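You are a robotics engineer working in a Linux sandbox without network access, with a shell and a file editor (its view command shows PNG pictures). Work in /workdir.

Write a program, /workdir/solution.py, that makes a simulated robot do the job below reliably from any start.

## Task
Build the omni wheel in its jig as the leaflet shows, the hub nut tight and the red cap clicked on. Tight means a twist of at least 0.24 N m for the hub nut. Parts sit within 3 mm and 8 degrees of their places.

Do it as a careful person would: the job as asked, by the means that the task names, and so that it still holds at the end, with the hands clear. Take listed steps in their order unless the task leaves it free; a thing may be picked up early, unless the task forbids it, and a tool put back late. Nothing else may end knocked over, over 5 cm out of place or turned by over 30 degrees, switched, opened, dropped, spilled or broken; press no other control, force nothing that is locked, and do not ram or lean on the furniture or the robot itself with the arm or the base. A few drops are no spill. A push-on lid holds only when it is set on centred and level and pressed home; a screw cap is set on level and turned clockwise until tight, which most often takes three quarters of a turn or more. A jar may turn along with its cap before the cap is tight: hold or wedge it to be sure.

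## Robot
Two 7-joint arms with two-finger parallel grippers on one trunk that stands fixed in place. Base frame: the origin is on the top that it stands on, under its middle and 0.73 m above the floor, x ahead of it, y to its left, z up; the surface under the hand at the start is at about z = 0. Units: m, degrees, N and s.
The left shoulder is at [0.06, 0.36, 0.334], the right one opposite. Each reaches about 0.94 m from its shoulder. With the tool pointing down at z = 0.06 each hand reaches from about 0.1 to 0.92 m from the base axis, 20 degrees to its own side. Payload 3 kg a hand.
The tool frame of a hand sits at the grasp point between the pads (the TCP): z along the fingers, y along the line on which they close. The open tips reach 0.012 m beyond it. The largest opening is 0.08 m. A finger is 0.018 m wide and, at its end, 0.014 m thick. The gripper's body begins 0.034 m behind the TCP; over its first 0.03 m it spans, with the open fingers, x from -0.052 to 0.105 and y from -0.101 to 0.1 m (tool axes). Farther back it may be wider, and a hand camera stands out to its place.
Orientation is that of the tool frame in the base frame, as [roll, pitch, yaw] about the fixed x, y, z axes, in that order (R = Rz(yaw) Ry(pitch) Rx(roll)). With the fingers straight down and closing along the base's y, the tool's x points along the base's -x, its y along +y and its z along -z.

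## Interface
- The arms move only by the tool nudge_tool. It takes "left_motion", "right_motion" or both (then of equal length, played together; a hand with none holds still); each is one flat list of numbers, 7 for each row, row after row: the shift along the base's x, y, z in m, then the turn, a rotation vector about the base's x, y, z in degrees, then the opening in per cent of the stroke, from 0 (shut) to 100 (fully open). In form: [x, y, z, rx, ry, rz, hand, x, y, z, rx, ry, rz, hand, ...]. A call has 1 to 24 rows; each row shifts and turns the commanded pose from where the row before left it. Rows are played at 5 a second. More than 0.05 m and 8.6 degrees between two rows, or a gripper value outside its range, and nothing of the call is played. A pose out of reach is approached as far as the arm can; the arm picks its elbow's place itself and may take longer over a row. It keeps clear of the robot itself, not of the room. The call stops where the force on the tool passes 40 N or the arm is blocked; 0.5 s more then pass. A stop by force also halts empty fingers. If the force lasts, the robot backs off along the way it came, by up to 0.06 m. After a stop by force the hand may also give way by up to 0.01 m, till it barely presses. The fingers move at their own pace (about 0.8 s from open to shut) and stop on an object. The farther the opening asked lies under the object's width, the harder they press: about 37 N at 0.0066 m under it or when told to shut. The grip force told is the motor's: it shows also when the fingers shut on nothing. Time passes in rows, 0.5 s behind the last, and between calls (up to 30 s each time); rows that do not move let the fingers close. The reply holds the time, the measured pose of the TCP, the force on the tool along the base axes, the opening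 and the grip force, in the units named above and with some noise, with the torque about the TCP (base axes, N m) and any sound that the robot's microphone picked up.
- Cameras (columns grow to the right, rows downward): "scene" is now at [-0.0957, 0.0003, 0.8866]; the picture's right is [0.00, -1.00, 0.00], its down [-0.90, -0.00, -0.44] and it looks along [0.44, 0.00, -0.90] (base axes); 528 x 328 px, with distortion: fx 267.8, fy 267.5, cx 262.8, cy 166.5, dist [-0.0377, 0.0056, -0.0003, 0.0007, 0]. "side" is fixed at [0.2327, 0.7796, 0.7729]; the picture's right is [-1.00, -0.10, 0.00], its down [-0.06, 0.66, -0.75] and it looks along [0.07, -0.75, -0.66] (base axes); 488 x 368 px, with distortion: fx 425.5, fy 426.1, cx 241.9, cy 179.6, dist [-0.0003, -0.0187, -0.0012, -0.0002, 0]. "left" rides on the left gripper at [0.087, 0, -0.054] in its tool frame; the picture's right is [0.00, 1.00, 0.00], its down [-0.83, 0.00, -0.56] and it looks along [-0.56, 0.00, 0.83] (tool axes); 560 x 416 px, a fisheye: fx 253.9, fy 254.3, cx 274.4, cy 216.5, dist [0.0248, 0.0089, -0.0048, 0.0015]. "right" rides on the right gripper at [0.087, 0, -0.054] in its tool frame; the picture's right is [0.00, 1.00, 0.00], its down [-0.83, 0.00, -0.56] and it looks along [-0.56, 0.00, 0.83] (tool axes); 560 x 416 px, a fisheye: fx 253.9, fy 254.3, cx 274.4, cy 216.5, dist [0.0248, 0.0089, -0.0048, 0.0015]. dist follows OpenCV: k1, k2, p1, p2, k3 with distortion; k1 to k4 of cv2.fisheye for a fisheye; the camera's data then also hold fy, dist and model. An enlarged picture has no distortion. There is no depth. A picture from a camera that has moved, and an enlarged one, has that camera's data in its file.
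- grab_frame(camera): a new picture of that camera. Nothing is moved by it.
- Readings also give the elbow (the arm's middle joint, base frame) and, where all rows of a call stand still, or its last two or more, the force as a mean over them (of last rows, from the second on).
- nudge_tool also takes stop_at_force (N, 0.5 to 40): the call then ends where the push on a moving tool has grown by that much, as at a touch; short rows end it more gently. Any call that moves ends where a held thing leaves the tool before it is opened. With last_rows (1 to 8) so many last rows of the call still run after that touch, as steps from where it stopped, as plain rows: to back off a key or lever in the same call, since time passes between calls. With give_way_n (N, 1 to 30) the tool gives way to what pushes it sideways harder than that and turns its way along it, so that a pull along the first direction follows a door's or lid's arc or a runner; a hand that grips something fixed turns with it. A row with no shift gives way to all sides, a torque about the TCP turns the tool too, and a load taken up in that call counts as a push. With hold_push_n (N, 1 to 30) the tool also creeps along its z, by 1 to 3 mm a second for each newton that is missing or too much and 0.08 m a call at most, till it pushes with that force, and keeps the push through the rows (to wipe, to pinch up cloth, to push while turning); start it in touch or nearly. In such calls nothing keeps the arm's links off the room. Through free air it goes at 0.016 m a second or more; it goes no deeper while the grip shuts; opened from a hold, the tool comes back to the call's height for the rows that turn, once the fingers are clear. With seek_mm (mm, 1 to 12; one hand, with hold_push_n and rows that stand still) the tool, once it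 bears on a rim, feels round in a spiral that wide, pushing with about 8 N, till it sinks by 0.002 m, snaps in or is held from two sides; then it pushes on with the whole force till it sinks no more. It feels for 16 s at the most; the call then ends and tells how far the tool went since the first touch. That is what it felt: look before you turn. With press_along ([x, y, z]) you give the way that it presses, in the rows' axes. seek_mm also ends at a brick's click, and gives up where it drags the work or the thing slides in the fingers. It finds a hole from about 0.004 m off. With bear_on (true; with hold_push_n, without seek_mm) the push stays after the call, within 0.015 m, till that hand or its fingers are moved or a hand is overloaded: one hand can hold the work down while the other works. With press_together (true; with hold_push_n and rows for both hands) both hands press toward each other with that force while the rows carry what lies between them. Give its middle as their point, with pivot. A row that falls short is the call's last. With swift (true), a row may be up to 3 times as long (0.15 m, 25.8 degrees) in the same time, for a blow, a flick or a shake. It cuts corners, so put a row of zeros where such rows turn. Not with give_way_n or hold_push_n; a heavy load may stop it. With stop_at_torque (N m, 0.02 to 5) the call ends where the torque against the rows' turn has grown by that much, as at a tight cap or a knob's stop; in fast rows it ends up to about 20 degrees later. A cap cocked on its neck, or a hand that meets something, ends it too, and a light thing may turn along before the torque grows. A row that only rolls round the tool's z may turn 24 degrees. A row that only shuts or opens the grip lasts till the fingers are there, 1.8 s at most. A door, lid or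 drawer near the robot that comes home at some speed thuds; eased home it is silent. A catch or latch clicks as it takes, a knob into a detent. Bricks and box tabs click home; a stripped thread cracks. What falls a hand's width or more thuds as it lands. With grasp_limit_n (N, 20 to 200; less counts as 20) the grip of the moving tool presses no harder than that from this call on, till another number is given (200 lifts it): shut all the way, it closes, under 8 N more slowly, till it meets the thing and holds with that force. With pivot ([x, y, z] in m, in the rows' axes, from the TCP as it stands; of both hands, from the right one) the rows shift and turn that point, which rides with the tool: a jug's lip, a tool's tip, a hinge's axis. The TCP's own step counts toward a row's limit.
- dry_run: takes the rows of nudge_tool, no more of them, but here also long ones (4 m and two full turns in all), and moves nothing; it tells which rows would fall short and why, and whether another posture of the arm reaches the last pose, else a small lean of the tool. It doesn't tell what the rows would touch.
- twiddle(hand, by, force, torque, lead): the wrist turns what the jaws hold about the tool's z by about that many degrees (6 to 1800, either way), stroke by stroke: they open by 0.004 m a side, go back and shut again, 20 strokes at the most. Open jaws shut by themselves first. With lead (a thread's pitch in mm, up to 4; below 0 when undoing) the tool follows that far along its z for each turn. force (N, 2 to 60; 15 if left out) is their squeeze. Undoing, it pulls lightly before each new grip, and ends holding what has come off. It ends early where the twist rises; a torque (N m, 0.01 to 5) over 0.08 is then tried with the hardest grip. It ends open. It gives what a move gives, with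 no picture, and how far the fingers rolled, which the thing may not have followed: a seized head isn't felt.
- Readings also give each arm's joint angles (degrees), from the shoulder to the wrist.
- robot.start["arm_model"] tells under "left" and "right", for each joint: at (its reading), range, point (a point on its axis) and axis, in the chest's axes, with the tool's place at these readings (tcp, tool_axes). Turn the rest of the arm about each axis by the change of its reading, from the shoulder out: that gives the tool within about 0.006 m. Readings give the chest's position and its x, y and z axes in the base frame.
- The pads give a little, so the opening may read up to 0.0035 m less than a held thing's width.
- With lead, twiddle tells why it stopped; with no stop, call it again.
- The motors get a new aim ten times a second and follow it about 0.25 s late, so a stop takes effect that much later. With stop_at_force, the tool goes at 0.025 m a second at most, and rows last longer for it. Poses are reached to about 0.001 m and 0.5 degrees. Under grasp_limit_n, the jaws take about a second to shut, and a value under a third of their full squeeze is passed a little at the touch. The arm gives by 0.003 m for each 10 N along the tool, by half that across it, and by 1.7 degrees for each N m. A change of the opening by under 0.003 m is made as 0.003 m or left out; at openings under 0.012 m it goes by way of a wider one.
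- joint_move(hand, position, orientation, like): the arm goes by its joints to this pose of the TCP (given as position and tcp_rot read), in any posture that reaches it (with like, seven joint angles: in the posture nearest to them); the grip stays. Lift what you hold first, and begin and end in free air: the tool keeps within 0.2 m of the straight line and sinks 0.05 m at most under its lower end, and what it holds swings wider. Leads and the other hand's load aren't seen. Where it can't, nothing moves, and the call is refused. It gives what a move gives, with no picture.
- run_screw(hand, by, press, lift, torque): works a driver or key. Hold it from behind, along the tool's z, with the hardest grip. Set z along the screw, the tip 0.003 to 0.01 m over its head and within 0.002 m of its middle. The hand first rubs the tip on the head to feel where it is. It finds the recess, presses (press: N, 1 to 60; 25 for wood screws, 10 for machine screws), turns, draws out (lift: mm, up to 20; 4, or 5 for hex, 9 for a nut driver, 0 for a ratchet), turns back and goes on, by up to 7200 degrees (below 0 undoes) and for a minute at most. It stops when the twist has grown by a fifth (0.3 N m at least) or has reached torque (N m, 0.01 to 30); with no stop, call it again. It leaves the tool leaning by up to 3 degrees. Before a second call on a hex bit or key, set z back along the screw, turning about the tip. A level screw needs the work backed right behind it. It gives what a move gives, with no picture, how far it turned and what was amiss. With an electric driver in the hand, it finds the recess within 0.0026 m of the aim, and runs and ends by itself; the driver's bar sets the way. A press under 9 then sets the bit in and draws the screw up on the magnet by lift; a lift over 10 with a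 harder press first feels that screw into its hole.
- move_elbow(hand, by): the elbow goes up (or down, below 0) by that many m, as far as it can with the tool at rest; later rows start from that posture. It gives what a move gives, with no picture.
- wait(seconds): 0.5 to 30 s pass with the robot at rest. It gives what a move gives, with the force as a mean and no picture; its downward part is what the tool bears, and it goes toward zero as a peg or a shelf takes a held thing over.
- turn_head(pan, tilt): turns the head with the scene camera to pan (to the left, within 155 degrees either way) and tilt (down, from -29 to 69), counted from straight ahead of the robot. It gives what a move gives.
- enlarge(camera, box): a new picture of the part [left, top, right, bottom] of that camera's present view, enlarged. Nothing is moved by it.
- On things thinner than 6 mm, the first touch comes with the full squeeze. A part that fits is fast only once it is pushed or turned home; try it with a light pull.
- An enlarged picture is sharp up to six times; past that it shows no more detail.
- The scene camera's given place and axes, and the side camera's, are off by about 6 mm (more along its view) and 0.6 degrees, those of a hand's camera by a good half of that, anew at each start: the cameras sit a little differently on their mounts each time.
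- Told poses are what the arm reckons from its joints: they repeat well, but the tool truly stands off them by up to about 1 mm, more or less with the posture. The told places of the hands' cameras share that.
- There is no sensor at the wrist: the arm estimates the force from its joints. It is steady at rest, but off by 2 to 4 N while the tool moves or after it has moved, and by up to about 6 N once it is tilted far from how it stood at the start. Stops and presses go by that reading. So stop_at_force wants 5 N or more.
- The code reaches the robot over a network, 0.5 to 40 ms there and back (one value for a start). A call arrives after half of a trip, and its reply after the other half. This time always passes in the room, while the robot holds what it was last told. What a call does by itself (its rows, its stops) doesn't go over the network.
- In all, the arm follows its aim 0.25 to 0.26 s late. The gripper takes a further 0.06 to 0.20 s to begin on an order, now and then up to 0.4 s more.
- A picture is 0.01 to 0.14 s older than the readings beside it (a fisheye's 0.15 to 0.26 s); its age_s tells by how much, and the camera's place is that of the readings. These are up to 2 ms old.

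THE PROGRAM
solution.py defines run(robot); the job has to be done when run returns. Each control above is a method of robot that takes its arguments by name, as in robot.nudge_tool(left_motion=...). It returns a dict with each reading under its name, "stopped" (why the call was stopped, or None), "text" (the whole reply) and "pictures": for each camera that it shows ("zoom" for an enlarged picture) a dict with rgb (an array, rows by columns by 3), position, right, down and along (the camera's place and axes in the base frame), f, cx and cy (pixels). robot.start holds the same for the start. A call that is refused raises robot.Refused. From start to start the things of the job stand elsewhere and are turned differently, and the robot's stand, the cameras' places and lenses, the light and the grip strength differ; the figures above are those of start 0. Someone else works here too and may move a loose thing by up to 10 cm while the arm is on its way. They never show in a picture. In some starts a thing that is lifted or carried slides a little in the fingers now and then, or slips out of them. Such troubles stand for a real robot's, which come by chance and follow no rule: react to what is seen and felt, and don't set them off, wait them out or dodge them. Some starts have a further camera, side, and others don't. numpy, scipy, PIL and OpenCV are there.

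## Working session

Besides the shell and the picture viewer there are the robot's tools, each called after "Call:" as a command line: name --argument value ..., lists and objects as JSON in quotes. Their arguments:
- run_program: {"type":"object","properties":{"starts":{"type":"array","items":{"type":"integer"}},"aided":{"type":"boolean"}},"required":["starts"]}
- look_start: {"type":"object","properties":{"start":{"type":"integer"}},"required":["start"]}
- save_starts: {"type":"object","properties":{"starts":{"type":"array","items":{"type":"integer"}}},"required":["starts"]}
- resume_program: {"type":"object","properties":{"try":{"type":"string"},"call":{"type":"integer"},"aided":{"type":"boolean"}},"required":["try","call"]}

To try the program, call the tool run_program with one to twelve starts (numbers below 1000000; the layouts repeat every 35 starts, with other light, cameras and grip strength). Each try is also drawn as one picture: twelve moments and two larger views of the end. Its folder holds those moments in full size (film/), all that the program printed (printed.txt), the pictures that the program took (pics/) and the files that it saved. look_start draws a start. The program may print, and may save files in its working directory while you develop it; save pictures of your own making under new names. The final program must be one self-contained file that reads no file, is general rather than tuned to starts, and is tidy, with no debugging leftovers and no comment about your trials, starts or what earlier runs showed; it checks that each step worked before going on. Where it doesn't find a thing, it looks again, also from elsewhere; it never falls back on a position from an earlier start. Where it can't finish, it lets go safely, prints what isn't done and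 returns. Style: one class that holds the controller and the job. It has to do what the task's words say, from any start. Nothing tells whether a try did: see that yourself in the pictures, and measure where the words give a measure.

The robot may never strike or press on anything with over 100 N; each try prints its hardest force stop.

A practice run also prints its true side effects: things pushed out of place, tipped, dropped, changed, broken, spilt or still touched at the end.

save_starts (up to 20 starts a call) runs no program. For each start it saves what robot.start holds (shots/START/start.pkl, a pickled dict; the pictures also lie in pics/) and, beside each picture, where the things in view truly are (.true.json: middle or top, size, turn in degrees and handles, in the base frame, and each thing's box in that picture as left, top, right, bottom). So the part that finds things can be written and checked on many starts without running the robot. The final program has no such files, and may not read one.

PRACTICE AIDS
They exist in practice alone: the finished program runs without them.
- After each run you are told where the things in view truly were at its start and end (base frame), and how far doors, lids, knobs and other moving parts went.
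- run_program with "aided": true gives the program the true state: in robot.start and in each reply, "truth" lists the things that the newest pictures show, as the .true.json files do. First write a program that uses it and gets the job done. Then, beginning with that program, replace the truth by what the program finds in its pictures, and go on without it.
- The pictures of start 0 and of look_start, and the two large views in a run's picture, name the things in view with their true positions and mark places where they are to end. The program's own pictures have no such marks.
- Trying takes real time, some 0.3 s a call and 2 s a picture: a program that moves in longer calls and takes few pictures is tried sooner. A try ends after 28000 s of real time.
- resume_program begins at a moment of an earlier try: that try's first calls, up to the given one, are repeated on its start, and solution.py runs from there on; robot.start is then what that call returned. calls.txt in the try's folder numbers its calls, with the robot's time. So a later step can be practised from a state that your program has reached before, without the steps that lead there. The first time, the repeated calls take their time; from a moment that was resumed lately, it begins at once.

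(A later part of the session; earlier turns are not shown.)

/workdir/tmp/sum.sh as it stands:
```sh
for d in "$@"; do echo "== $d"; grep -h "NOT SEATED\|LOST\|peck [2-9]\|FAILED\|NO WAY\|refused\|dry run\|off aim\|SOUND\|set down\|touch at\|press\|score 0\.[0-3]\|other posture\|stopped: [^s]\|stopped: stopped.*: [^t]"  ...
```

Call:
run_program --starts '[34,87,83,24,86,75,77,79,80,93,95,97]'

```text
start 34: the program ran to its end; ended at 825 s after 523 calls; force stops 0; side effects: none; picture: runs/023_start34/film.png
truly, at the start (base frame, m): wheel hub middle [0.45, 0.069, 0.046], turned 96.0 degrees; roller carrier middle [0.118, 0.143, 0.008], turned 94.0 degrees; wheel roller middle [0.211, -0.13, 0.02], turned -113.0 degrees; wheel roller middle [0.191, -0.178, 0.02], turned -113.0 degrees; wheel roller middle [0.17, -0.226, 0.02], turned -113.0 degrees; wheel roller middle [0.15, -0.274, 0.02], turned -113.0 degrees; carrier cover middle [0.402, 0.226, 0.01], turned -88.0 degrees; roller carrier middle [0.244, 0.354, 0.008], turned 124.0 degrees; wheel roller middle [0.281, -0.16, 0.02], turned -113.0 degrees; wheel roller middle [0.261, -0.208, 0.02], turned -113.0 degrees; wheel roller middle [0.24, -0.256, 0.02], turned -113.0 degrees; wheel roller middle [0.22, -0.303, 0.02], turned -113.0 degrees; carrier cover middle [0.413, 0.38, 0.01], turned -28.0 degrees; hub nut middle [0.209, 0.106, 0.011], turned 8.0 degrees; hub cap middle [0.357, -0.315, 0.007], turned 83.0 degrees; wheel leaflet middle [0.606, -0.04, 0.133], turned -91.0 degrees
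truly, at the end (base frame, m): wheel hub middle [0.33, 0.0, 0.054], turned 89.0 degrees; roller carrier middle [0.33, 0.0, 0.026], turned 89.0 degrees; wheel roller middle [0.33, 0.041, 0.031], turned -91.0 degrees; wheel roller middle [0.329, -0.042, 0.031], turned -91.0 degrees; wheel roller middle [0.3, -0.03, 0.066], turned -136.0 degrees; wheel roller middle [0.36, 0.029, 0.066], turned -136.0 degrees; carrier cover middle [0.33, 0.0, 0.044], turned -91.0 degrees; roller carrier middle [0.33, 0.0, 0.062], turned 44.0 degrees; wheel roller middle [0.371, -0.001, 0.031], turned -1.0 degrees; wheel roller middle [0.288, 0.0, 0.031], turned 179.0 degrees; wheel roller middle [0.301, 0.03, 0.066], turned -46.0 degrees; wheel roller middle [0.359, -0.031, 0.066], turned 134.0 degrees; carrier cover middle [0.33, 0.0, 0.08], turned -46.0 degrees; hub nut middle [0.33, 0.0, 0.1], turned -31.0 degrees; hub cap middle [0.33, 0.0, 0.11], turned 98.0 degrees
The wheel is built; the nut bore a twist of 0.46 N m.

start 87: the program ran to its end; ended at 861 s after 573 calls; force stops 0; side effects: none; picture: runs/023_start87/film.png
truly, at the start (base frame, m): wheel hub middle [0.146, -0.257, 0.046], turned -34.0 degrees; roller carrier middle [0.142, 0.091, 0.008], turned 16.0 degrees; wheel roller middle [0.264, -0.023, 0.02], turned -95.0 degrees; wheel roller middle [0.259, -0.075, 0.02], turned -95.0 degrees; wheel roller middle [0.255, -0.127, 0.02], turned -95.0 degrees; wheel roller middle [0.251, -0.179, 0.02], turned -95.0 degrees; carrier cover middle [0.395, 0.274, 0.01], turned 169.0 degrees; roller carrier middle [0.236, 0.294, 0.008], turned -3.0 degrees; wheel roller middle [0.339, -0.029, 0.02], turned -95.0 degrees; wheel roller middle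 [0.335, -0.081, 0.02], turned -95.0 degrees; wheel roller middle [0.331, -0.133, 0.02], turned -95.0 degrees; wheel roller middle [0.327, -0.185, 0.02], turned -95.0 degrees; carrier cover middle [0.371, 0.46, 0.01], turned -28.0 degrees; hub nut middle [0.448, -0.093, 0.011], turned 105.0 degrees; hub cap middle [0.172, -0.083, 0.007], turned 73.0 degrees; wheel leaflet middle [0.62, 0.041, 0.133], turned -98.0 degrees
truly, at the end (base frame, m): wheel hub middle [0.33, 0.1, 0.054], turned -91.0 degrees; roller carrier middle [0.33, 0.1, 0.026], turned -1.0 degrees; wheel roller middle [0.372, 0.098, 0.031], turned -1.0 degrees; wheel roller middle [0.3, 0.071, 0.066], turned -136.0 degrees; wheel roller middle [0.359, 0.071, 0.066], turned -46.0 degrees; wheel roller middle [0.36, 0.13, 0.066], turned -136.0 degrees; carrier cover middle [0.33, 0.1, 0.044], turned 179.0 degrees; roller carrier middle [0.33, 0.1, 0.062], turned -46.0 degrees; wheel roller middle [0.331, 0.141, 0.031], turned -91.0 degrees; wheel roller middle [0.288, 0.101, 0.031], turned -1.0 degrees; wheel roller middle [0.301, 0.13, 0.066], turned -46.0 degrees; wheel roller middle [0.329, 0.058, 0.031], turned -92.0 degrees; carrier cover middle [0.33, 0.1, 0.08], turned -46.0 degrees; hub nut middle [0.33, 0.1, 0.1], turned 80.0 degrees; hub cap middle [0.33, 0.1, 0.11], turned 104.0 degrees
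truly, parts that move: second right window handle turns from 0 (shut) to 90 (open) degrees: 0 at the start, 0 to 0 on the way, 0 at the end
The wheel is built; the nut bore a twist of 0.51 N m.

start 83: the program ran to its end; ended at 815 s after 558 calls; force stops 0; side effects: none; picture: runs/023_start83/film.png
truly, at the start (base frame, m): wheel hub middle [0.414, -0.498, 0.046], turned -132.0 degrees; roller carrier middle [0.4, 0.048, 0.008], turned 57.0 degrees; wheel roller middle [0.321, -0.224, 0.02], turned -94.0 degrees; wheel roller middle [0.317, -0.275, 0.02], turned -94.0 degrees; wheel roller middle [0.314, -0.327, 0.02], turned -94.0 degrees; wheel roller middle [0.31, -0.379, 0.02], turned -94.0 degrees; carrier cover middle [0.161, -0.07, 0.01], turned 169.0 degrees; roller carrier middle [0.245, 0.267, 0.008], turned 26.0 degrees; wheel roller middle [0.397, -0.229, 0.02], turned -94.0 degrees; wheel roller middle [0.393, -0.281, 0.02], turned -94.0 degrees; wheel roller middle [0.39, -0.333, 0.02], turned -94.0 degrees; wheel roller middle [0.386, -0.384, 0.02], turned -94.0 degrees; carrier cover middle [0.532, 0.197, 0.01], turned 88.0 degrees; hub nut middle [0.454, -0.14, 0.011], turned -171.0 degrees; hub cap middle [0.524, -0.48, 0.007], turned 175.0 degrees; wheel leaflet middle [0.616, -0.152, 0.133], turned -83.0 degrees
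truly, at the end (base frame, m): wheel hub middle [0.33, -0.1, 0.054], turned -91.0 degrees; roller carrier middle [0.33, -0.1, 0.026], turned 89.0 degrees; wheel roller middle [0.359, -0.13, 0.066], turned -47.0 degrees; wheel roller middle [0.33, -0.142, 0.031], turned -91.0 degrees; wheel roller middle [0.301, -0.07, 0.066], turned -46.0 degrees; wheel roller middle [0.3, -0.129, 0.066], turned -136.0 degrees; carrier cover middle [0.33, -0.1, 0.044], turned 179.0 degrees; roller carrier middle [0.33, -0.1, 0.062], turned -46.0 degrees; wheel roller middle [0.372, -0.101, 0.031], turned 178.0 degrees; wheel roller middle [0.331, -0.059, 0.031], turned -91.0 degrees; wheel roller middle [0.289, -0.099, 0.031], turned -1.0 degrees; wheel roller middle [0.36, -0.071, 0.066], turned -136.0 degrees; carrier cover middle [0.33, -0.1, 0.08], turned 44.0 degrees; hub nut middle [0.33, -0.1, 0.1], turned 148.0 degrees; hub cap middle [0.33, -0.1, 0.11], turned -125.0 degrees
truly, parts that move: second left window handle turns from 0 (shut) to 90 (open) degrees: 0 at the start, 0 to 0 on the way, 0 at the end
The wheel is built; the nut bore a twist of 0.45 N m.

start 24: the program ran to its end; ended at 871 s after 583 calls; force stops 0; side effects: none; picture: runs/023_start24/film.png
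truly, at the start (base frame, m): wheel hub middle [0.442, -0.131, 0.046], turned -2.0 degrees; roller carrier middle [0.159, 0.067, 0.008], turned 83.0 degrees; wheel roller middle [0.184, -0.188, 0.02], turned -80.0 degrees; wheel roller middle [0.193, -0.24, 0.02], turned -80.0 degrees; wheel roller middle [0.202, -0.291, 0.02], turned -80.0 degrees; wheel roller middle [0.211, -0.342, 0.02], turned -80.0 degrees; carrier cover middle [0.389, 0.169, 0.01], turned 128.0 degrees; roller carrier middle [0.147, 0.228, 0.008], turned -166.0 degrees; wheel roller middle [0.259, -0.175, 0.02], turned -80.0 degrees; wheel roller middle [0.268, -0.227, 0.02], turned -80.0 degrees; wheel roller middle [0.277, -0.278, 0.02], turned -80.0 degrees; wheel roller middle [0.285, -0.329, 0.02], turned -80.0 degrees; carrier cover middle [0.442, 0.328, 0.01], turned 138.0 degrees; hub nut middle [0.166, -0.054, 0.011], turned 133.0 degrees; hub cap middle [0.274, -0.1, 0.007], turned -129.0 degrees; wheel leaflet middle [0.615, -0.099, 0.133], turned -82.0 degrees
truly, at the end (base frame, m): wheel hub middle [0.33, 0.0, 0.054], turned -1.0 degrees; roller carrier middle [0.33, 0.0, 0.026], turned 90.0 degrees; wheel roller middle [0.33, 0.041, 0.031], turned -90.0 degrees; wheel roller middle [0.301, 0.03, 0.066], turned 134.0 degrees; wheel roller middle [0.301, -0.029, 0.066], turned -136.0 degrees; wheel roller middle [0.359, -0.03, 0.066], turned -46.0 degrees; carrier cover middle [0.33, 0.0, 0.044], turned 90.0 degrees; roller carrier middle [0.33, 0.0, 0.062], turned -136.0 degrees; wheel roller middle [0.372, 0.0, 0.031], turned -1.0 degrees; wheel roller middle [0.289, -0.001, 0.031], turned 180.0 degrees; wheel roller middle [0.331, -0.042, 0.031], turned 90.0 degrees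; wheel roller middle [0.36, 0.029, 0.066], turned -136.0 degrees; carrier cover middle [0.33, 0.0, 0.08], turned 44.0 degrees; hub nut middle [0.33, 0.0, 0.1], turned 139.0 degrees; hub cap middle [0.33, 0.0, 0.11], turned -114.0 degrees
The wheel is built; the nut bore a twist of 0.48 N m.

start 86: the program ran to its end; ended at 874 s after 612 calls; force stops 0; side effects: none; picture: runs/023_start86/film.png
truly, at the start (base frame, m): wheel hub middle [0.456, -0.263, 0.046], turned 80.0 degrees; roller carrier middle [0.138, -0.061, 0.008], turned 33.0 degrees; wheel roller middle [0.257, -0.247, 0.02], turned -90.0 degrees; wheel roller middle [0.257, -0.299, 0.02], turned -90.0 degrees; wheel roller middle [0.257, -0.351, 0.02], turned -90.0 degrees; wheel roller middle [0.257, -0.403, 0.02], turned -90.0 degrees; carrier cover middle [0.412, 0.096, 0.01], turned 28.0 degrees; roller carrier middle [0.214, 0.118, 0.008], turned -129.0 degrees; wheel roller middle [0.333, -0.247, 0.02], turned -90.0 degrees; wheel roller middle [0.333, -0.299, 0.02], turned -90.0 degrees; wheel roller middle [0.333, -0.351, 0.02], turned -90.0 degrees; wheel roller middle [0.333, -0.403, 0.02], turned -90.0 degrees; carrier cover middle [0.611, 0.16, 0.01], turned -130.0 degrees; hub nut middle [0.181, -0.207, 0.011], turned -44.0 degrees; hub cap middle [0.441, -0.195, 0.007], turned 96.0 degrees; roller holder middle [0.295, -0.325, 0.011], turned -90.0 degrees
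truly, at the end (base frame, m): wheel hub middle [0.33, -0.1, 0.054], turned 89.0 degrees; roller carrier middle [0.33, -0.1, 0.026], turned 91.0 degrees; wheel roller middle [0.331, -0.142, 0.031], turned -89.0 degrees; wheel roller middle [0.329, -0.058, 0.031], turned -89.0 degrees; wheel roller middle [0.36, -0.13, 0.066], turned -46.0 degrees; wheel roller middle [0.3, -0.129, 0.066], turned 44.0 degrees; carrier cover middle [0.33, -0.1, 0.044], turned 1.0 degrees; roller carrier middle [0.33, -0.1, 0.062], turned -136.0 degrees; wheel roller middle [0.288, -0.102, 0.031], turned -179.0 degrees; wheel roller middle [0.371, -0.099, 0.031], turned 1.0 degrees; wheel roller middle [0.36, -0.072, 0.066], turned -136.0 degrees; wheel roller middle [0.301, -0.07, 0.066], turned 134.0 degrees; carrier cover middle [0.33, -0.1, 0.08], turned -136.0 degrees; hub nut middle [0.33, -0.1, 0.1], turned -49.0 degrees; hub cap middle [0.33, -0.1, 0.11], turned 97.0 degrees
The wheel is built; the nut bore a twist of 0.49 N m.

start 75: the program ran to its end; ended at 827 s after 579 calls; force stops 0; side effects: none; picture: runs/023_start75/film.png
truly, at the start (base frame, m): wheel hub middle [0.449, 0.018, 0.046], turned -12.0 degrees; roller carrier middle [0.138, 0.113, 0.008], turned 28.0 degrees; wheel roller middle [0.133, -0.009, 0.02], turned -87.0 degrees; wheel roller middle [0.135, -0.061, 0.02], turned -87.0 degrees; wheel roller middle [0.138, -0.113, 0.02], turned -87.0 degrees; wheel roller middle [0.14, -0.165, 0.02], turned -87.0 degrees; carrier cover middle [0.416, 0.156, 0.01], turned 166.0 degrees; roller carrier middle [0.27, 0.312, 0.008], turned 12.0 degrees; wheel roller middle [0.209, -0.005, 0.02], turned -87.0 degrees; wheel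 roller middle [0.211, -0.057, 0.02], turned -87.0 degrees; wheel roller middle [0.214, -0.109, 0.02], turned -87.0 degrees; wheel roller middle [0.216, -0.161, 0.02], turned -87.0 degrees; carrier cover middle [0.485, 0.39, 0.01], turned 108.0 degrees; hub nut middle [0.437, -0.315, 0.011], turned 115.0 degrees; hub cap middle [0.35, -0.244, 0.007], turned 115.0 degrees; wheel leaflet middle [0.62, 0.074, 0.133], turned -85.0 degrees
truly, at the end (base frame, m): wheel hub middle [0.33, 0.0, 0.054], turned -1.0 degrees; roller carrier middle [0.33, 0.0, 0.026], turned -1.0 degrees; wheel roller middle [0.359, -0.03, 0.066], turned -46.0 degrees; wheel roller middle [0.3, -0.029, 0.066], turned -136.0 degrees; wheel roller middle [0.3, 0.03, 0.066], turned -46.0 degrees; wheel roller middle [0.36, 0.029, 0.066], turned -136.0 degrees; carrier cover middle [0.33, 0.0, 0.044], turned -180.0 degrees; roller carrier middle [0.33, 0.0, 0.062], turned -46.0 degrees; wheel roller middle [0.372, 0.0, 0.031], turned 179.0 degrees; wheel roller middle [0.331, 0.042, 0.031], turned -90.0 degrees; wheel roller middle [0.331, -0.041, 0.031], turned -91.0 degrees; wheel roller middle [0.289, 0.0, 0.031], turned 179.0 degrees; carrier cover middle [0.33, 0.0, 0.08], turned 44.0 degrees; hub nut middle [0.33, 0.0, 0.1], turned 109.0 degrees; hub cap middle [0.33, 0.0, 0.11], turned 129.0 degrees
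truly, parts that move: second right window handle turns from 0 (shut) to 90 (open) degrees: 0 at the start, 0 to 0 on the way, 0 at the end; second left window handle turns from 0 (shut) to 90 (open) degrees: 0 at the start, 0 to 0 on the way, 0 at the end
The wheel is built; the nut bore a twist of 0.39 N m.

start 77: the program ran to its end; ended at 803 s after 538 calls; force stops 0; side effects: none; picture: runs/023_start77/film.png
truly, at the start (base frame, m): wheel hub middle [0.476, -0.413, 0.046], turned -72.0 degrees; roller carrier middle [0.139, 0.007, 0.008], turned 54.0 degrees; wheel roller middle [0.28, -0.235, 0.02], turned -95.0 degrees; wheel roller middle [0.276, -0.287, 0.02], turned -95.0 degrees; wheel roller middle [0.272, -0.339, 0.02], turned -95.0 degrees; wheel roller middle [0.268, -0.391, 0.02], turned -95.0 degrees; carrier cover middle [0.086, 0.161, 0.01], turned 50.0 degrees; roller carrier middle [0.379, 0.061, 0.008], turned 176.0 degrees; wheel roller middle [0.356, -0.241, 0.02], turned -95.0 degrees; wheel roller middle [0.352, -0.293, 0.02], turned -95.0 degrees; wheel roller middle [0.348, -0.345, 0.02], turned -95.0 degrees; wheel roller middle [0.343, -0.397, 0.02], turned -95.0 degrees; carrier cover middle [0.372, 0.236, 0.01], turned 169.0 degrees; hub nut middle [0.473, -0.062, 0.011], turned -44.0 degrees; hub cap middle [0.441, -0.348, 0.007], turned 120.0 degrees; wheel leaflet middle [0.645, -0.1, 0.133], turned -87.0 degrees
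truly, at the end (base frame, m): wheel hub middle [0.33, -0.1, 0.054], turned -1.0 degrees; roller carrier middle [0.33, -0.1, 0.026], turned 1.0 degrees; wheel roller middle [0.288, -0.101, 0.031], turned -179.0 degrees; wheel roller middle [0.371, -0.099, 0.031], turned 1.0 degrees; wheel roller middle [0.36, -0.07, 0.066], turned -136.0 degrees; wheel roller middle [0.3, -0.13, 0.066], turned -135.0 degrees; carrier cover middle [0.33, -0.1, 0.044], turned 1.0 degrees; roller carrier middle [0.33, -0.1, 0.062], turned 134.0 degrees; wheel roller middle [0.329, -0.058, 0.031], turned -89.0 degrees; wheel roller middle [0.331, -0.142, 0.031], turned -88.0 degrees; wheel roller middle [0.359, -0.131, 0.066], turned -46.0 degrees; wheel roller middle [0.3, -0.071, 0.066], turned 134.0 degrees; carrier cover middle [0.33, -0.1, 0.08], turned 134.0 degrees; hub nut middle [0.33, -0.1, 0.1], turned -70.0 degrees; hub cap middle [0.33, -0.1, 0.11], turned 166.0 degrees
truly, parts that move: second left window handle turns from 0 (shut) to 90 (open) degrees: 0 at the start, 0 to 0 on the way, 0 at the end
The wheel is built; the nut bore a twist of 0.61 N m.

start 79: the program ran to its end; ended at 798 s after 522 calls; force stops 0; side effects: none; picture: runs/023_start79/film.png
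truly, at the start (base frame, m): wheel hub middle [0.432, -0.216, 0.046], turned -108.0 degrees; roller carrier middle [0.139, 0.152, 0.008], turned 139.0 degrees; wheel roller middle [0.16, -0.043, 0.02], turned -100.0 degrees; wheel roller middle [0.151, -0.094, 0.02], turned -100.0 degrees; wheel roller middle [0.143, -0.145, 0.02], turned -100.0 degrees; wheel roller middle [0.134, -0.197, 0.02], turned -100.0 degrees; carrier cover middle [0.364, 0.259, 0.01], turned 146.0 degrees; roller carrier middle [0.221, 0.496, 0.008], turned 135.0 degrees; wheel roller middle [0.235, -0.055, 0.02], turned -100.0 degrees; wheel roller middle [0.226, -0.107, 0.02], turned -100.0 degrees; wheel roller middle [0.218, -0.158, 0.02], turned -100.0 degrees; wheel roller middle [0.209, -0.209, 0.02], turned -100.0 degrees; carrier cover middle [0.38, 0.41, 0.01], turned -162.0 degrees; hub nut middle [0.358, -0.219, 0.011], turned 29.0 degrees; hub cap middle [0.352, -0.041, 0.007], turned -112.0 degrees; wheel leaflet middle [0.607, 0.086, 0.133], turned -93.0 degrees
truly, at the end (base frame, m): wheel hub middle [0.33, 0.1, 0.054], turned -91.0 degrees; roller carrier middle [0.33, 0.1, 0.026], turned 90.0 degrees; wheel roller middle [0.299, 0.071, 0.066], turned -136.0 degrees; wheel roller middle [0.329, 0.059, 0.031], turned -90.0 degrees; wheel roller middle [0.36, 0.13, 0.066], turned -136.0 degrees; wheel roller middle [0.301, 0.13, 0.066], turned 134.0 degrees; carrier cover middle [0.33, 0.1, 0.044], turned 179.0 degrees; roller carrier middle [0.33, 0.1, 0.062], turned -136.0 degrees; wheel roller middle [0.371, 0.101, 0.031], turned -180.0 degrees; wheel roller middle [0.33, 0.142, 0.031], turned -90.0 degrees; wheel roller middle [0.288, 0.1, 0.031], turned 180.0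 degrees; wheel roller middle [0.359, 0.07, 0.066], turned -46.0 degrees; carrier cover middle [0.33, 0.1, 0.08], turned 134.0 degrees; hub nut middle [0.33, 0.1, 0.1], turned 21.0 degrees; hub cap middle [0.33, 0.1, 0.11], turned -96.0 degrees
The wheel is built; the nut bore a twist of 0.47 N m.

start 80: the program ran to its end; ended at 800 s after 540 calls; force stops 0; side effects: none; picture: runs/023_start80/film.png
truly, at the start (base frame, m): wheel hub middle [0.429, 0.003, 0.046], turned 73.0 degrees; roller carrier middle [0.168, 0.178, 0.008], turned 60.0 degrees; wheel roller middle [0.252, -0.165, 0.02], turned -111.0 degrees; wheel roller middle [0.233, -0.213, 0.02], turned -111.0 degrees; wheel roller middle [0.215, -0.262, 0.02], turned -111.0 degrees; wheel roller middle [0.196, -0.31, 0.02], turned -111.0 degrees; carrier cover middle [0.342, 0.163, 0.01], turned -1.0 degrees; roller carrier middle [0.255, 0.388, 0.008], turned 76.0 degrees; wheel roller middle [0.323, -0.192, 0.02], turned -111.0 degrees; wheel roller middle [0.304, -0.241, 0.02], turned -111.0 degrees; wheel roller middle [0.285, -0.289, 0.02], turned -111.0 degrees; wheel roller middle [0.267, -0.338, 0.02], turned -111.0 degrees; carrier cover middle [0.46, 0.327, 0.01], turned -95.0 degrees; hub nut middle [0.183, 0.042, 0.011], turned 175.0 degrees; hub cap middle [0.398, -0.181, 0.007], turned 33.0 degrees; wheel leaflet middle [0.611, -0.108, 0.133], turned -97.0 degrees
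truly, at the end (base frame, m): wheel hub middle [0.33, 0.0, 0.054], turned 89.0 degrees; roller carrier middle [0.33, 0.0, 0.026], turned -1.0 degrees; wheel roller middle [0.331, 0.043, 0.031], turned -91.0 degrees; wheel roller middle [0.329, -0.042, 0.031], turned -91.0 degrees; wheel roller middle [0.301, -0.029, 0.066], turned -136.0 degrees; wheel roller middle [0.36, 0.029, 0.066], turned -136.0 degrees; carrier cover middle [0.33, 0.0, 0.044], turned -1.0 degrees; roller carrier middle [0.33, 0.0, 0.062], turned 44.0 degrees; wheel roller middle [0.373, -0.001, 0.031], turned -1.0 degrees; wheel roller middle [0.288, 0.001, 0.031], turned 179.0 degrees; wheel roller middle [0.301, 0.03, 0.066], turned -46.0 degrees; wheel roller middle [0.36, -0.03, 0.066], turned -46.0 degrees; carrier cover middle [0.33, 0.0, 0.08], turned -136.0 degrees; hub nut middle [0.33, 0.0, 0.1], turned 165.0 degrees; hub cap middle [0.33, 0.0, 0.11], turned 32.0 degrees
The wheel is built; the nut bore a twist of 0.47 N m.

start 93: the program ran to its end; ended at 775 s after 525 calls; force stops 0; side effects: none; picture: runs/023_start93/film.png
truly, at the start (base frame, m): wheel hub middle [0.165, 0.104, 0.046], turned 94.0 degrees; roller carrier middle [0.277, 0.32, 0.008], turned 5.0 degrees; wheel roller middle [0.228, -0.07, 0.02], turned -114.0 degrees; wheel roller middle [0.206, -0.117, 0.02], turned -114.0 degrees; wheel roller middle [0.185, -0.164, 0.02], turned -114.0 degrees; wheel roller middle [0.163, -0.212, 0.02], turned -114.0 degrees; carrier cover middle [0.419, 0.254, 0.01], turned -96.0 degrees; roller carrier middle [0.279, 0.484, 0.008], turned 84.0 degrees; wheel roller middle [0.297, -0.101, 0.02], turned -114.0 degrees; wheel roller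 middle [0.276, -0.148, 0.02], turned -114.0 degrees; wheel roller middle [0.254, -0.196, 0.02], turned -114.0 degrees; wheel roller middle [0.233, -0.243, 0.02], turned -114.0 degrees; carrier cover middle [0.489, 0.505, 0.01], turned -16.0 degrees; hub nut middle [0.392, -0.079, 0.011], turned 89.0 degrees; hub cap middle [0.514, -0.188, 0.007], turned 106.0 degrees; wheel leaflet middle [0.61, 0.154, 0.133], turned -91.0 degrees
truly, at the end (base frame, m): wheel hub middle [0.33, 0.1, 0.054], turned 90.0 degrees; roller carrier middle [0.33, 0.1, 0.026], turned 0.0 degrees; wheel roller middle [0.331, 0.142, 0.031], turned -90.0 degrees; wheel roller middle [0.33, 0.058, 0.031], turned -90.0 degrees; wheel roller middle [0.36, 0.07, 0.066], turned -45.0 degrees; wheel roller middle [0.301, 0.129, 0.066], turned 135.0 degrees; carrier cover middle [0.331, 0.1, 0.044], turned -90.0 degrees; roller carrier middle [0.33, 0.1, 0.062], turned 135.0 degrees; wheel roller middle [0.372, 0.1, 0.031], turned 180.0 degrees; wheel roller middle [0.288, 0.1, 0.031], turned 180.0 degrees; wheel roller middle [0.301, 0.07, 0.066], turned -135.0 degrees; wheel roller middle [0.36, 0.129, 0.066], turned -135.0 degrees; carrier cover middle [0.33, 0.1, 0.08], turned -45.0 degrees; hub nut middle [0.33, 0.1, 0.1], turned 84.0 degrees; hub cap middle [0.33, 0.1, 0.11], turned 120.0 degrees
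truly, parts that move: second right window handle turns from 0 (shut) to 90 (open) degrees: 0 at the start, 0 to 0 on the way, 0 at the end
The wheel is built; the nut bore a twist of 0.46 N m.

start 95: the program ran to its end; ended at 880 s after 591 calls; force stops 0; side effects: none; picture: runs/023_start95/film.png
truly, at the start (base frame, m): wheel hub middle [0.068, -0.197, 0.046], turned -78.0 degrees; roller carrier middle [0.089, 0.151, 0.008], turned -10.0 degrees; wheel roller middle [0.249, -0.095, 0.02], turned -93.0 degrees; wheel roller middle [0.246, -0.147, 0.02], turned -93.0 degrees; wheel roller middle [0.243, -0.198, 0.02], turned -93.0 degrees; wheel roller middle [0.241, -0.25, 0.02], turned -93.0 degrees; carrier cover middle [0.325, 0.196, 0.01], turned 76.0 degrees; roller carrier middle [0.217, 0.348, 0.008], turned -18.0 degrees; wheel roller middle [0.325, -0.099, 0.02], turned -93.0 degrees; wheel roller middle [0.322, -0.151, 0.02], turned -93.0 degrees; wheel roller middle [0.319, -0.203, 0.02], turned -93.0 degrees; wheel roller middle [0.316, -0.255, 0.02], turned -93.0 degrees; carrier cover middle [0.378, 0.375, 0.01], turned -105.0 degrees; hub nut middle [0.41, 0.055, 0.011], turned 106.0 degrees; hub cap middle [0.25, -0.343, 0.007], turned -31.0 degrees; wheel leaflet middle [0.57, 0.023, 0.133], turned -88.0 degrees
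truly, at the end (base frame, m): wheel hub middle [0.28, 0.05, 0.054], turned 179.0 degrees; roller carrier middle [0.28, 0.05, 0.026], turned -91.0 degrees; wheel roller middle [0.321, 0.05, 0.031], turned -1.0 degrees; wheel roller middle [0.28, 0.092, 0.031], turned -91.0 degrees; wheel roller middle [0.251, 0.08, 0.066], turned -46.0 degrees; wheel roller middle [0.309, 0.02, 0.066], turned -46.0 degrees; carrier cover middle [0.28, 0.05, 0.044], turned 89.0 degrees; roller carrier middle [0.28, 0.05, 0.062], turned 44.0 degrees; wheel roller middle [0.238, 0.051, 0.031], turned -1.0 degrees; wheel roller middle [0.279, 0.008, 0.031], turned -91.0 degrees; wheel roller middle [0.31, 0.079, 0.066], turned -136.0 degrees; wheel roller middle [0.25, 0.021, 0.066], turned -136.0 degrees; carrier cover middle [0.28, 0.05, 0.08], turned -136.0 degrees; hub nut middle [0.28, 0.05, 0.1], turned 76.0 degrees; hub cap middle [0.28, 0.05, 0.11], turned 13.0 degrees
The wheel is built; the nut bore a twist of 0.48 N m.

start 97: the program ran to its end; ended at 850 s after 587 calls; force stops 0; side effects: none; picture: runs/023_start97/film.png
truly, at the start (base frame, m): wheel hub middle [0.137, -0.084, 0.046], turned -153.0 degrees; roller carrier middle [0.245, 0.064, 0.008], turned 7.0 degrees; wheel roller middle [0.333, -0.288, 0.02], turned -104.0 degrees; wheel roller middle [0.321, -0.339, 0.02], turned -104.0 degrees; wheel roller middle [0.308, -0.389, 0.02], turned -104.0 degrees; wheel roller middle [0.296, -0.44, 0.02], turned -104.0 degrees; carrier cover middle [0.391, 0.074, 0.01], turned -66.0 degrees; roller carrier middle [0.251, 0.293, 0.008], turned -25.0 degrees; wheel roller middle [0.407, -0.307, 0.02], turned -104.0 degrees; wheel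 roller middle [0.395, -0.357, 0.02], turned -104.0 degrees; wheel roller middle [0.382, -0.408, 0.02], turned -104.0 degrees; wheel roller middle [0.37, -0.458, 0.02], turned -104.0 degrees; carrier cover middle [0.489, 0.29, 0.01], turned 129.0 degrees; hub nut middle [0.474, -0.17, 0.011], turned -91.0 degrees; hub cap middle [0.496, -0.43, 0.007], turned -86.0 degrees; wheel leaflet middle [0.645, -0.109, 0.133], turned -89.0 degrees
truly, at the end (base frame, m): wheel hub middle [0.33, -0.1, 0.054], turned -90.0 degrees; roller carrier middle [0.33, -0.1, 0.026], turned 1.0 degrees; wheel roller middle [0.331, -0.142, 0.031], turned -89.0 degrees; wheel roller middle [0.288, -0.101, 0.031], turned -179.0 degrees; wheel roller middle [0.301, -0.13, 0.066], turned -134.0 degrees; wheel roller middle [0.36, -0.129, 0.066], turned 136.0 degrees; carrier cover middle [0.33, -0.1, 0.044], turned -89.0 degrees; roller carrier middle [0.33, -0.1, 0.062], turned -44.0 degrees; wheel roller middle [0.372, -0.099, 0.031], turned 1.0 degrees; wheel roller middle [0.33, -0.058, 0.031], turned -89.0 degrees; wheel roller middle [0.3, -0.071, 0.066], turned -45.0 degrees; wheel roller middle [0.359, -0.07, 0.066], turned 46.0 degrees; carrier cover middle [0.33, -0.1, 0.08], turned 46.0 degrees; hub nut middle [0.33, -0.1, 0.1], turned -132.0 degrees; hub cap middle [0.33, -0.1, 0.11], turned -38.0 degrees
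The wheel is built; the nut bore a twist of 0.58 N m.
```

```bash
cd /workdir && ls runs | tail -30 && wc -l src/*.py solution.py && bash tmp/sum.sh runs/023* | grep -v refused | head -150
```

```text
020_start10
020_start2
020_start5
020_start7
020_start9
021_start24
021_start3
021_start30
021_start34
021_start4
021_start83
021_start84
021_start86
021_start87
021_start88
021_start90
021_start91
022_start91
023_start24
023_start34
023_start75
023_start77
023_start79
023_start80
023_start83
023_start86
023_start87
023_start93
023_start95
023_start97
    87 src/a_geom.py
   207 src/b_shapes.py
   263 src/c_vision.py
   117 src/d_arm.py
   107 src/e_parts.py
   881 src/f_job.py
  1670 solution.py
  3332 total
== runs/023_start24
 302.6      other posture left [53.1 -0.3 -0 146.7 0.1 33.5 -36.3] [41.5 -0.3 11.6 146.7 -0.1 33.5 -35.9]
 337.2 set down yellow carrier (260.0 180.0 0.0 | 0.0 0.0 0.0) [55.4 43 12.6 92.9 -1.6 63.7 22] 0.38
 471.1 set down roller 6 (285.8 -329.3 19.5 | -0.0 0.2 100.0) [50.1 54.5 24.5 77 -0.4 56 -104] 0.60
 533.7 set down roller 5 (286.3 -330.9 19.0 | -0.1 0.1 99.9) [50.5 54.9 24.2 76.3 -0.4 56.3 -104] 0.55
 598.2      other posture left [53.1 -0.3 -0 146.8 0 33.5 -81.3] [41 -0.2 12.2 146.6 0 33.7 -81.2]
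 637.0    touch at 9.81 [-2.3 0.3 -0.4]
 813.7      stopped: the twist at the wrist rose to the torque asked for
 864.3      SOUND heard: snap snap
 864.3    press -0.03 [-6.8 5.5 25.3]
== runs/023_start34
 303.8      other posture left [53.2 -0.2 -0 146.7 0 33.5 -36.2] [36.8 -0.3 16.5 146.8 0.1 33.3 -36.2]
 348.9      other posture right [53.1 1 -0 146.9 0.2 32.1 -82] [41.7 1.1 11.5 146.8 -0.7 32.2 -81.3]
 518.1      other posture left [-3.5 2.6 -0 164.3 0 13.1 -121.5] [7.1 2.7 -10 164.4 2.7 12.8 -123.5]
 533.6      other posture left [53 -0.1 0 146.6 0.2 33.3 -81.9] [34.3 -0.1 18.6 146.6 -0.3 33.4 -81.6]
 578.3    touch at 9.31 [-0.9 0 -0.6]
 761.2      stopped: the twist at the wrist rose to the torque asked for
 817.9      SOUND heard: snap snap
 817.9    press -0.58 [-4.2 7.5 25.8]
== runs/023_start75
 109.5    peck 2 height 6.84 err [0.1 0.1] [-0.5 0.3 1.9]
 114.0    peck 3 height -0.30 err [0 -0.5] [-1.2 -0.9 4.1]
 191.1      other posture right [61.6 -1.9 1.8 167.1 0.1 14.8 -29.3] [51.7 -1.9 12 167.3 1.2 14.3 -29.8]
 308.7      other posture left [53.1 -0.2 -0.1 146.6 0 33.5 -35.5] [41.8 -0.2 11.4 146.6 0 33.6 -35.9]
 355.5    see hub (330.3 -0.8 8.4 | 0.2 -0.1 -0.1) off [0.2 -0.6 -0 -0 -0.1 0.2] score 0.38 cover 0.51
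 517.7      other posture left [53.1 -0.4 -0 146.8 -0.1 33.5 -81.2] [37 -0.3 16.3 146.8 -0.2 33.5 -81]
 544.3    see nut (437.5 -318.9 0.0 | -0.0 -0.0 -0.1) off [-0 -1.6 0 -0 -0 -0] score 0.12 cover 1.00
 586.7    touch at 9.07 [0.8 0.7 2.6]
 739.0      stopped: the twist at the wrist rose to the torque asked for
 819.2      SOUND heard: snap snap
 819.2    press -0.33 [-6 6.8 27.4]
== runs/023_start77
  96.3      other posture right [43.8 -0.3 0 160.8 0 19.5 43.8] [3.4 -0.4 40.8 160.9 1.2 19.2 42.8]
 532.3    see nut (471.8 -57.7 0.0 | -0.0 0.0 0.6) off [0.1 4.4 0 -0 0 0] score 0.12 cover 1.00
 569.2    touch at 9.19 [-0.7 -0.7 2]
 749.0      stopped: the twist at the wrist rose to the torque asked for
 796.2      SOUND heard: snap snap
 796.2    press -0.55 [-4.7 -5.3 28.6]
== runs/023_start79
 210.9      other posture right [62.4 2 -0.2 131.3 -7.5 65.2 -19] [50.1 2.2 12.2 131 -7.7 65.6 -18.6]
 381.9    peck 2 height 0.09 err [0.7 0.7] [2.2 -2.5 -0.2]
 514.8      other posture left [-8.6 -0.9 -0 169.8 -0 11.2 -80.8] [12.7 -1.1 -21.9 169.6 -1.5 11.8 -80.1]
 569.2    touch at 8.93 [2.5 -1.8 0.3]
 741.5      stopped: the twist at the wrist rose to the torque asked for
 790.4      SOUND heard: snap snap
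 790.4    press -0.81 [-3.1 1.5 22.9]
== runs/023_start80
 272.5 NOT SEATED
 302.9      other posture left [53.1 -0.2 -0.1 146.7 -0.1 33.6 -35.8] [41.9 -0.1 11.2 146.5 0.2 33.7 -36]
 479.0      dry run: right hand would fall short: row 2, 3, 4, 5 (row 2: the arm would meet the robot's body; short by 0.008 m and 0.0 degrees; no clear posture reaches t
 535.6      other posture left [53.1 -0.3 0 146.7 0 33.7 8.5] [40.2 -0.3 12.9 146.8 0.3 33.4 8.1]
 566.2      other posture left [53.1 2 -0 146.7 -0 31.4 7.2] [42.5 2.2 10.5 146.6 -0.9 31.4 8]
 573.0    touch at 8.94 [0.9 -1.3 -0.6]
 731.6      stopped: the twist at the wrist rose to the torque asked for
 792.8      SOUND heard: snap snap
 792.8    press -0.20 [-2.1 4.3 22.3]
== runs/023_start83
 214.3      other posture right [4.6 -2.8 -0 168.3 -0.7 14.4 -80.6] [15.1 -3 -11.2 168.4 -2.3 14.5 -79.7]
 314.7    peck 2 height 9.98 err [-0.2 0.1] [-2.2 -0.3 1.9]
 561.2    touch at 9.06 [0.4 0.5 1.3]
 722.7      stopped: the twist at the wrist rose to the torque asked for
 807.3      SOUND heard: snap snap
 807.3    press 0.10 [-5.7 -4.1 30.7]
== runs/023_start86
 119.3    peck 2 height 6.84 err [-0.7 0.4] [0 -0.3 -0.7]
 123.6    peck 3 height 7.25 err [0 -1.2] [-0.4 -1.2 0.2]
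 128.4    peck 4 height -0.04 err [-0.3 0.8] [-1.3 -0.3 0.4]
 335.6    see yellow carrier (215.5 122.0 -0.1 | -0.0 0.0 54.9) off [4.2 5.8 -0.1 -0 0 4.1] score 0.15 cover 1.00
 383.5    peck 2 height 32.36 err [0.1 0.5] [-0.8 -2.9 -0.5]
 390.6    peck 3 height 0.06 err [-0.5 -0.4] [-1.2 -0.6 -0.1]
 511.0      dry run: left hand would fall short: row 7 (row 7: the arm would meet the robot's body; short by 0.017 m and 0.0 degrees; no clear posture reaches the last po
 515.3      dry run: left hand would fall short: row 6 (row 6: the arm would meet the robot's body; short by 0.019 m and 0.0 degrees; no clear posture reaches the last po
 522.3      dry run: left hand would fall short: row 6 (row 6: the arm would meet the robot's body; short by 0.02 m and 0.0 degrees; no clear posture reaches the last pos
 525.8      dry run: left hand would fall short: row 3, 4 (row 3: the arm would meet the robot's body; short by 0.005 m and 0.0 degrees; no clear posture reaches the last
 527.6      dry run: left hand would fall short: row 3, 4 (row 3: the arm would meet the robot's body; short by 0.004 m and 0.0 degrees; no clear posture reaches the last
 529.8      dry run: left hand would fall short: row 3, 4 (row 3: the arm would meet the robot's body; short by 0.007 m and 0.0 degrees; no clear posture reaches the last
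 549.9 set down roller 6 (333.7 -350.4 19.1 | -0.0 0.1 90.3) [67.8 56.5 1.6 67.7 -1.6 55.7 -110] 0.47
 611.7      other posture left [39.7 4.1 0 118.3 -0 57.6 -2.4] [29.6 4.2 10.2 118.2 -0.9 57.7 -1.9]
 649.5    touch at 9.06 [-0.2 0.2 1]
 809.1      stopped: the twist at the wrist rose to the torque asked for
 866.7      SOUND heard: snap snap
 866.7    press -0.13 [-2 4.8 22.9]
== runs/023_start87
  90.1      dry run: left hand would fall short: row 3, 4 (row 3: the arm would meet the robot's body; short by 0.009 m and 0.0 degrees; no clear posture reaches the last
 125.4 NOT SEATED
 139.5 NOT SEATED
 152.8 NOT SEATED
 166.2 NOT SEATED
 182.4      other posture left [43.8 -0.4 0 161 -0.3 19.3 44.3] [32.6 -0.4 11.4 160.9 0 19.7 44.2]
 581.3      other posture left [-17.2 -0.3 -0 168.8 -0 11.5 -135.4] [9.4 -0.5 -26.8 168.8 0.5 11.7 -136.1]
 633.5    touch at 8.87 [0.2 -0.7 1.4]
 793.6      stopped: the twist at the wrist rose to the torque asked for
 853.7      SOUND heard: snap snap
 853.7    press 0.27 [-7.6 7.9 31.6]
== runs/023_start93
 329.5    see hub (330.6 100.7 8.0 | 0.1 0.0 -2.5) off [0.1 0.7 -0.1 0.1 0.1 -1.7] score 0.38 cover 0.51
 346.4    peck 2 height 0.61 err [-0.3 0.7] [-1.3 -0.1 1]
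 478.2      other posture left [-18.4 1.2 -0 146.6 0 32.2 -124.5] [8.3 1.2 -26.6 146.8 0.9 32 -124.9]
 511.3    peck 2 height -0.12 err [-0.8 0.4] [-0.8 -0.5 -0.2]
 540.0    touch at 9.20 [-1.6 0.6 1.3]
 716.2      stopped: the twist at the wrist rose to the torque asked for
 767.6      SOUND heard: snap snap
 767.6    press -0.58 [-6.9 4.9 28.3]
== runs/023_start95
 121.2      other posture left [50.2 4.1 0.2 150.5 23.5 41 -149.9] [38.8 4.2 11.4 150.5 22.1 40.9 -148.5]
 147.4    see blue carrier (87.4 165.3 0.0 | 0.0 0.0 78.7) off [11 1.5 0 0 0 -1] score 0.15 cover 1.00
 392.0      NO WAY right [27.6 57.1 56.5 87.4 -33.5 97 -49.1] [35.5 63 67.2 77.1 -57.7 76.5 -59]
 396.7      dry run: right hand would fall short: row 6 (row 6: the arm would meet the robot's body; short by 0.01 m and 0.0 degrees; no clear posture reaches the last po
 414.5 set down yellow carrier (300.0 240.0 0.0 | 0.0 0.0 0.0) [38.1 37.2 22.8 112.4 36.1 31.3 70] 0.42
 591.4      other posture left [-3.4 -0.7 0 169.4 0 11.3 -19.2] [24.7 -0.9 -28.5 169.4 -1.1 11.4 -18.8]
 647.7    touch at 8.40 [2.5 0.7 2.5]
 809.2      stopped: the twist at the wrist rose to the torque asked for
 872.9      SOUND heard: snap snap
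 872.9    press -0.19 [-1 6.3 27.9]
== runs/023_start97
 100.4      stopped: (137.4 -83.0 126.1 | 179.7 0.2 27.8) stopped in row 3 (left hand): the held thing left the tool; the commanded pose is now the measured one
 100.4 LOST hub (137.4 -83.0 126.1 | 179.7 0.2 27.8)
 130.5    peck 2 height 0.02 err [-0.4 0] [-1 -0.2 -0.5]
 529.9    see yellow cover (490.7 291.8 -0.4 | 0.0 0.0 34.8) off [3.5 1.5 -0.1 0 0 -4] score 0.14 cover 0.79
 533.8    see yellow cover (495.3 288.4 -0.3 | 0.0 0.0 45.4) off [5 -4 -0 -0 -0 6.6] score 0.16 cover 1.00
 603.2    touch at 8.63 [-0.6 -1.2 -1.2]
 775.6      stopped: the twist at the wrist rose to the torque asked for
 843.4      SOUND heard: snap snap
 843.4    press -0.25 [-1 -4.1 26.4]
```

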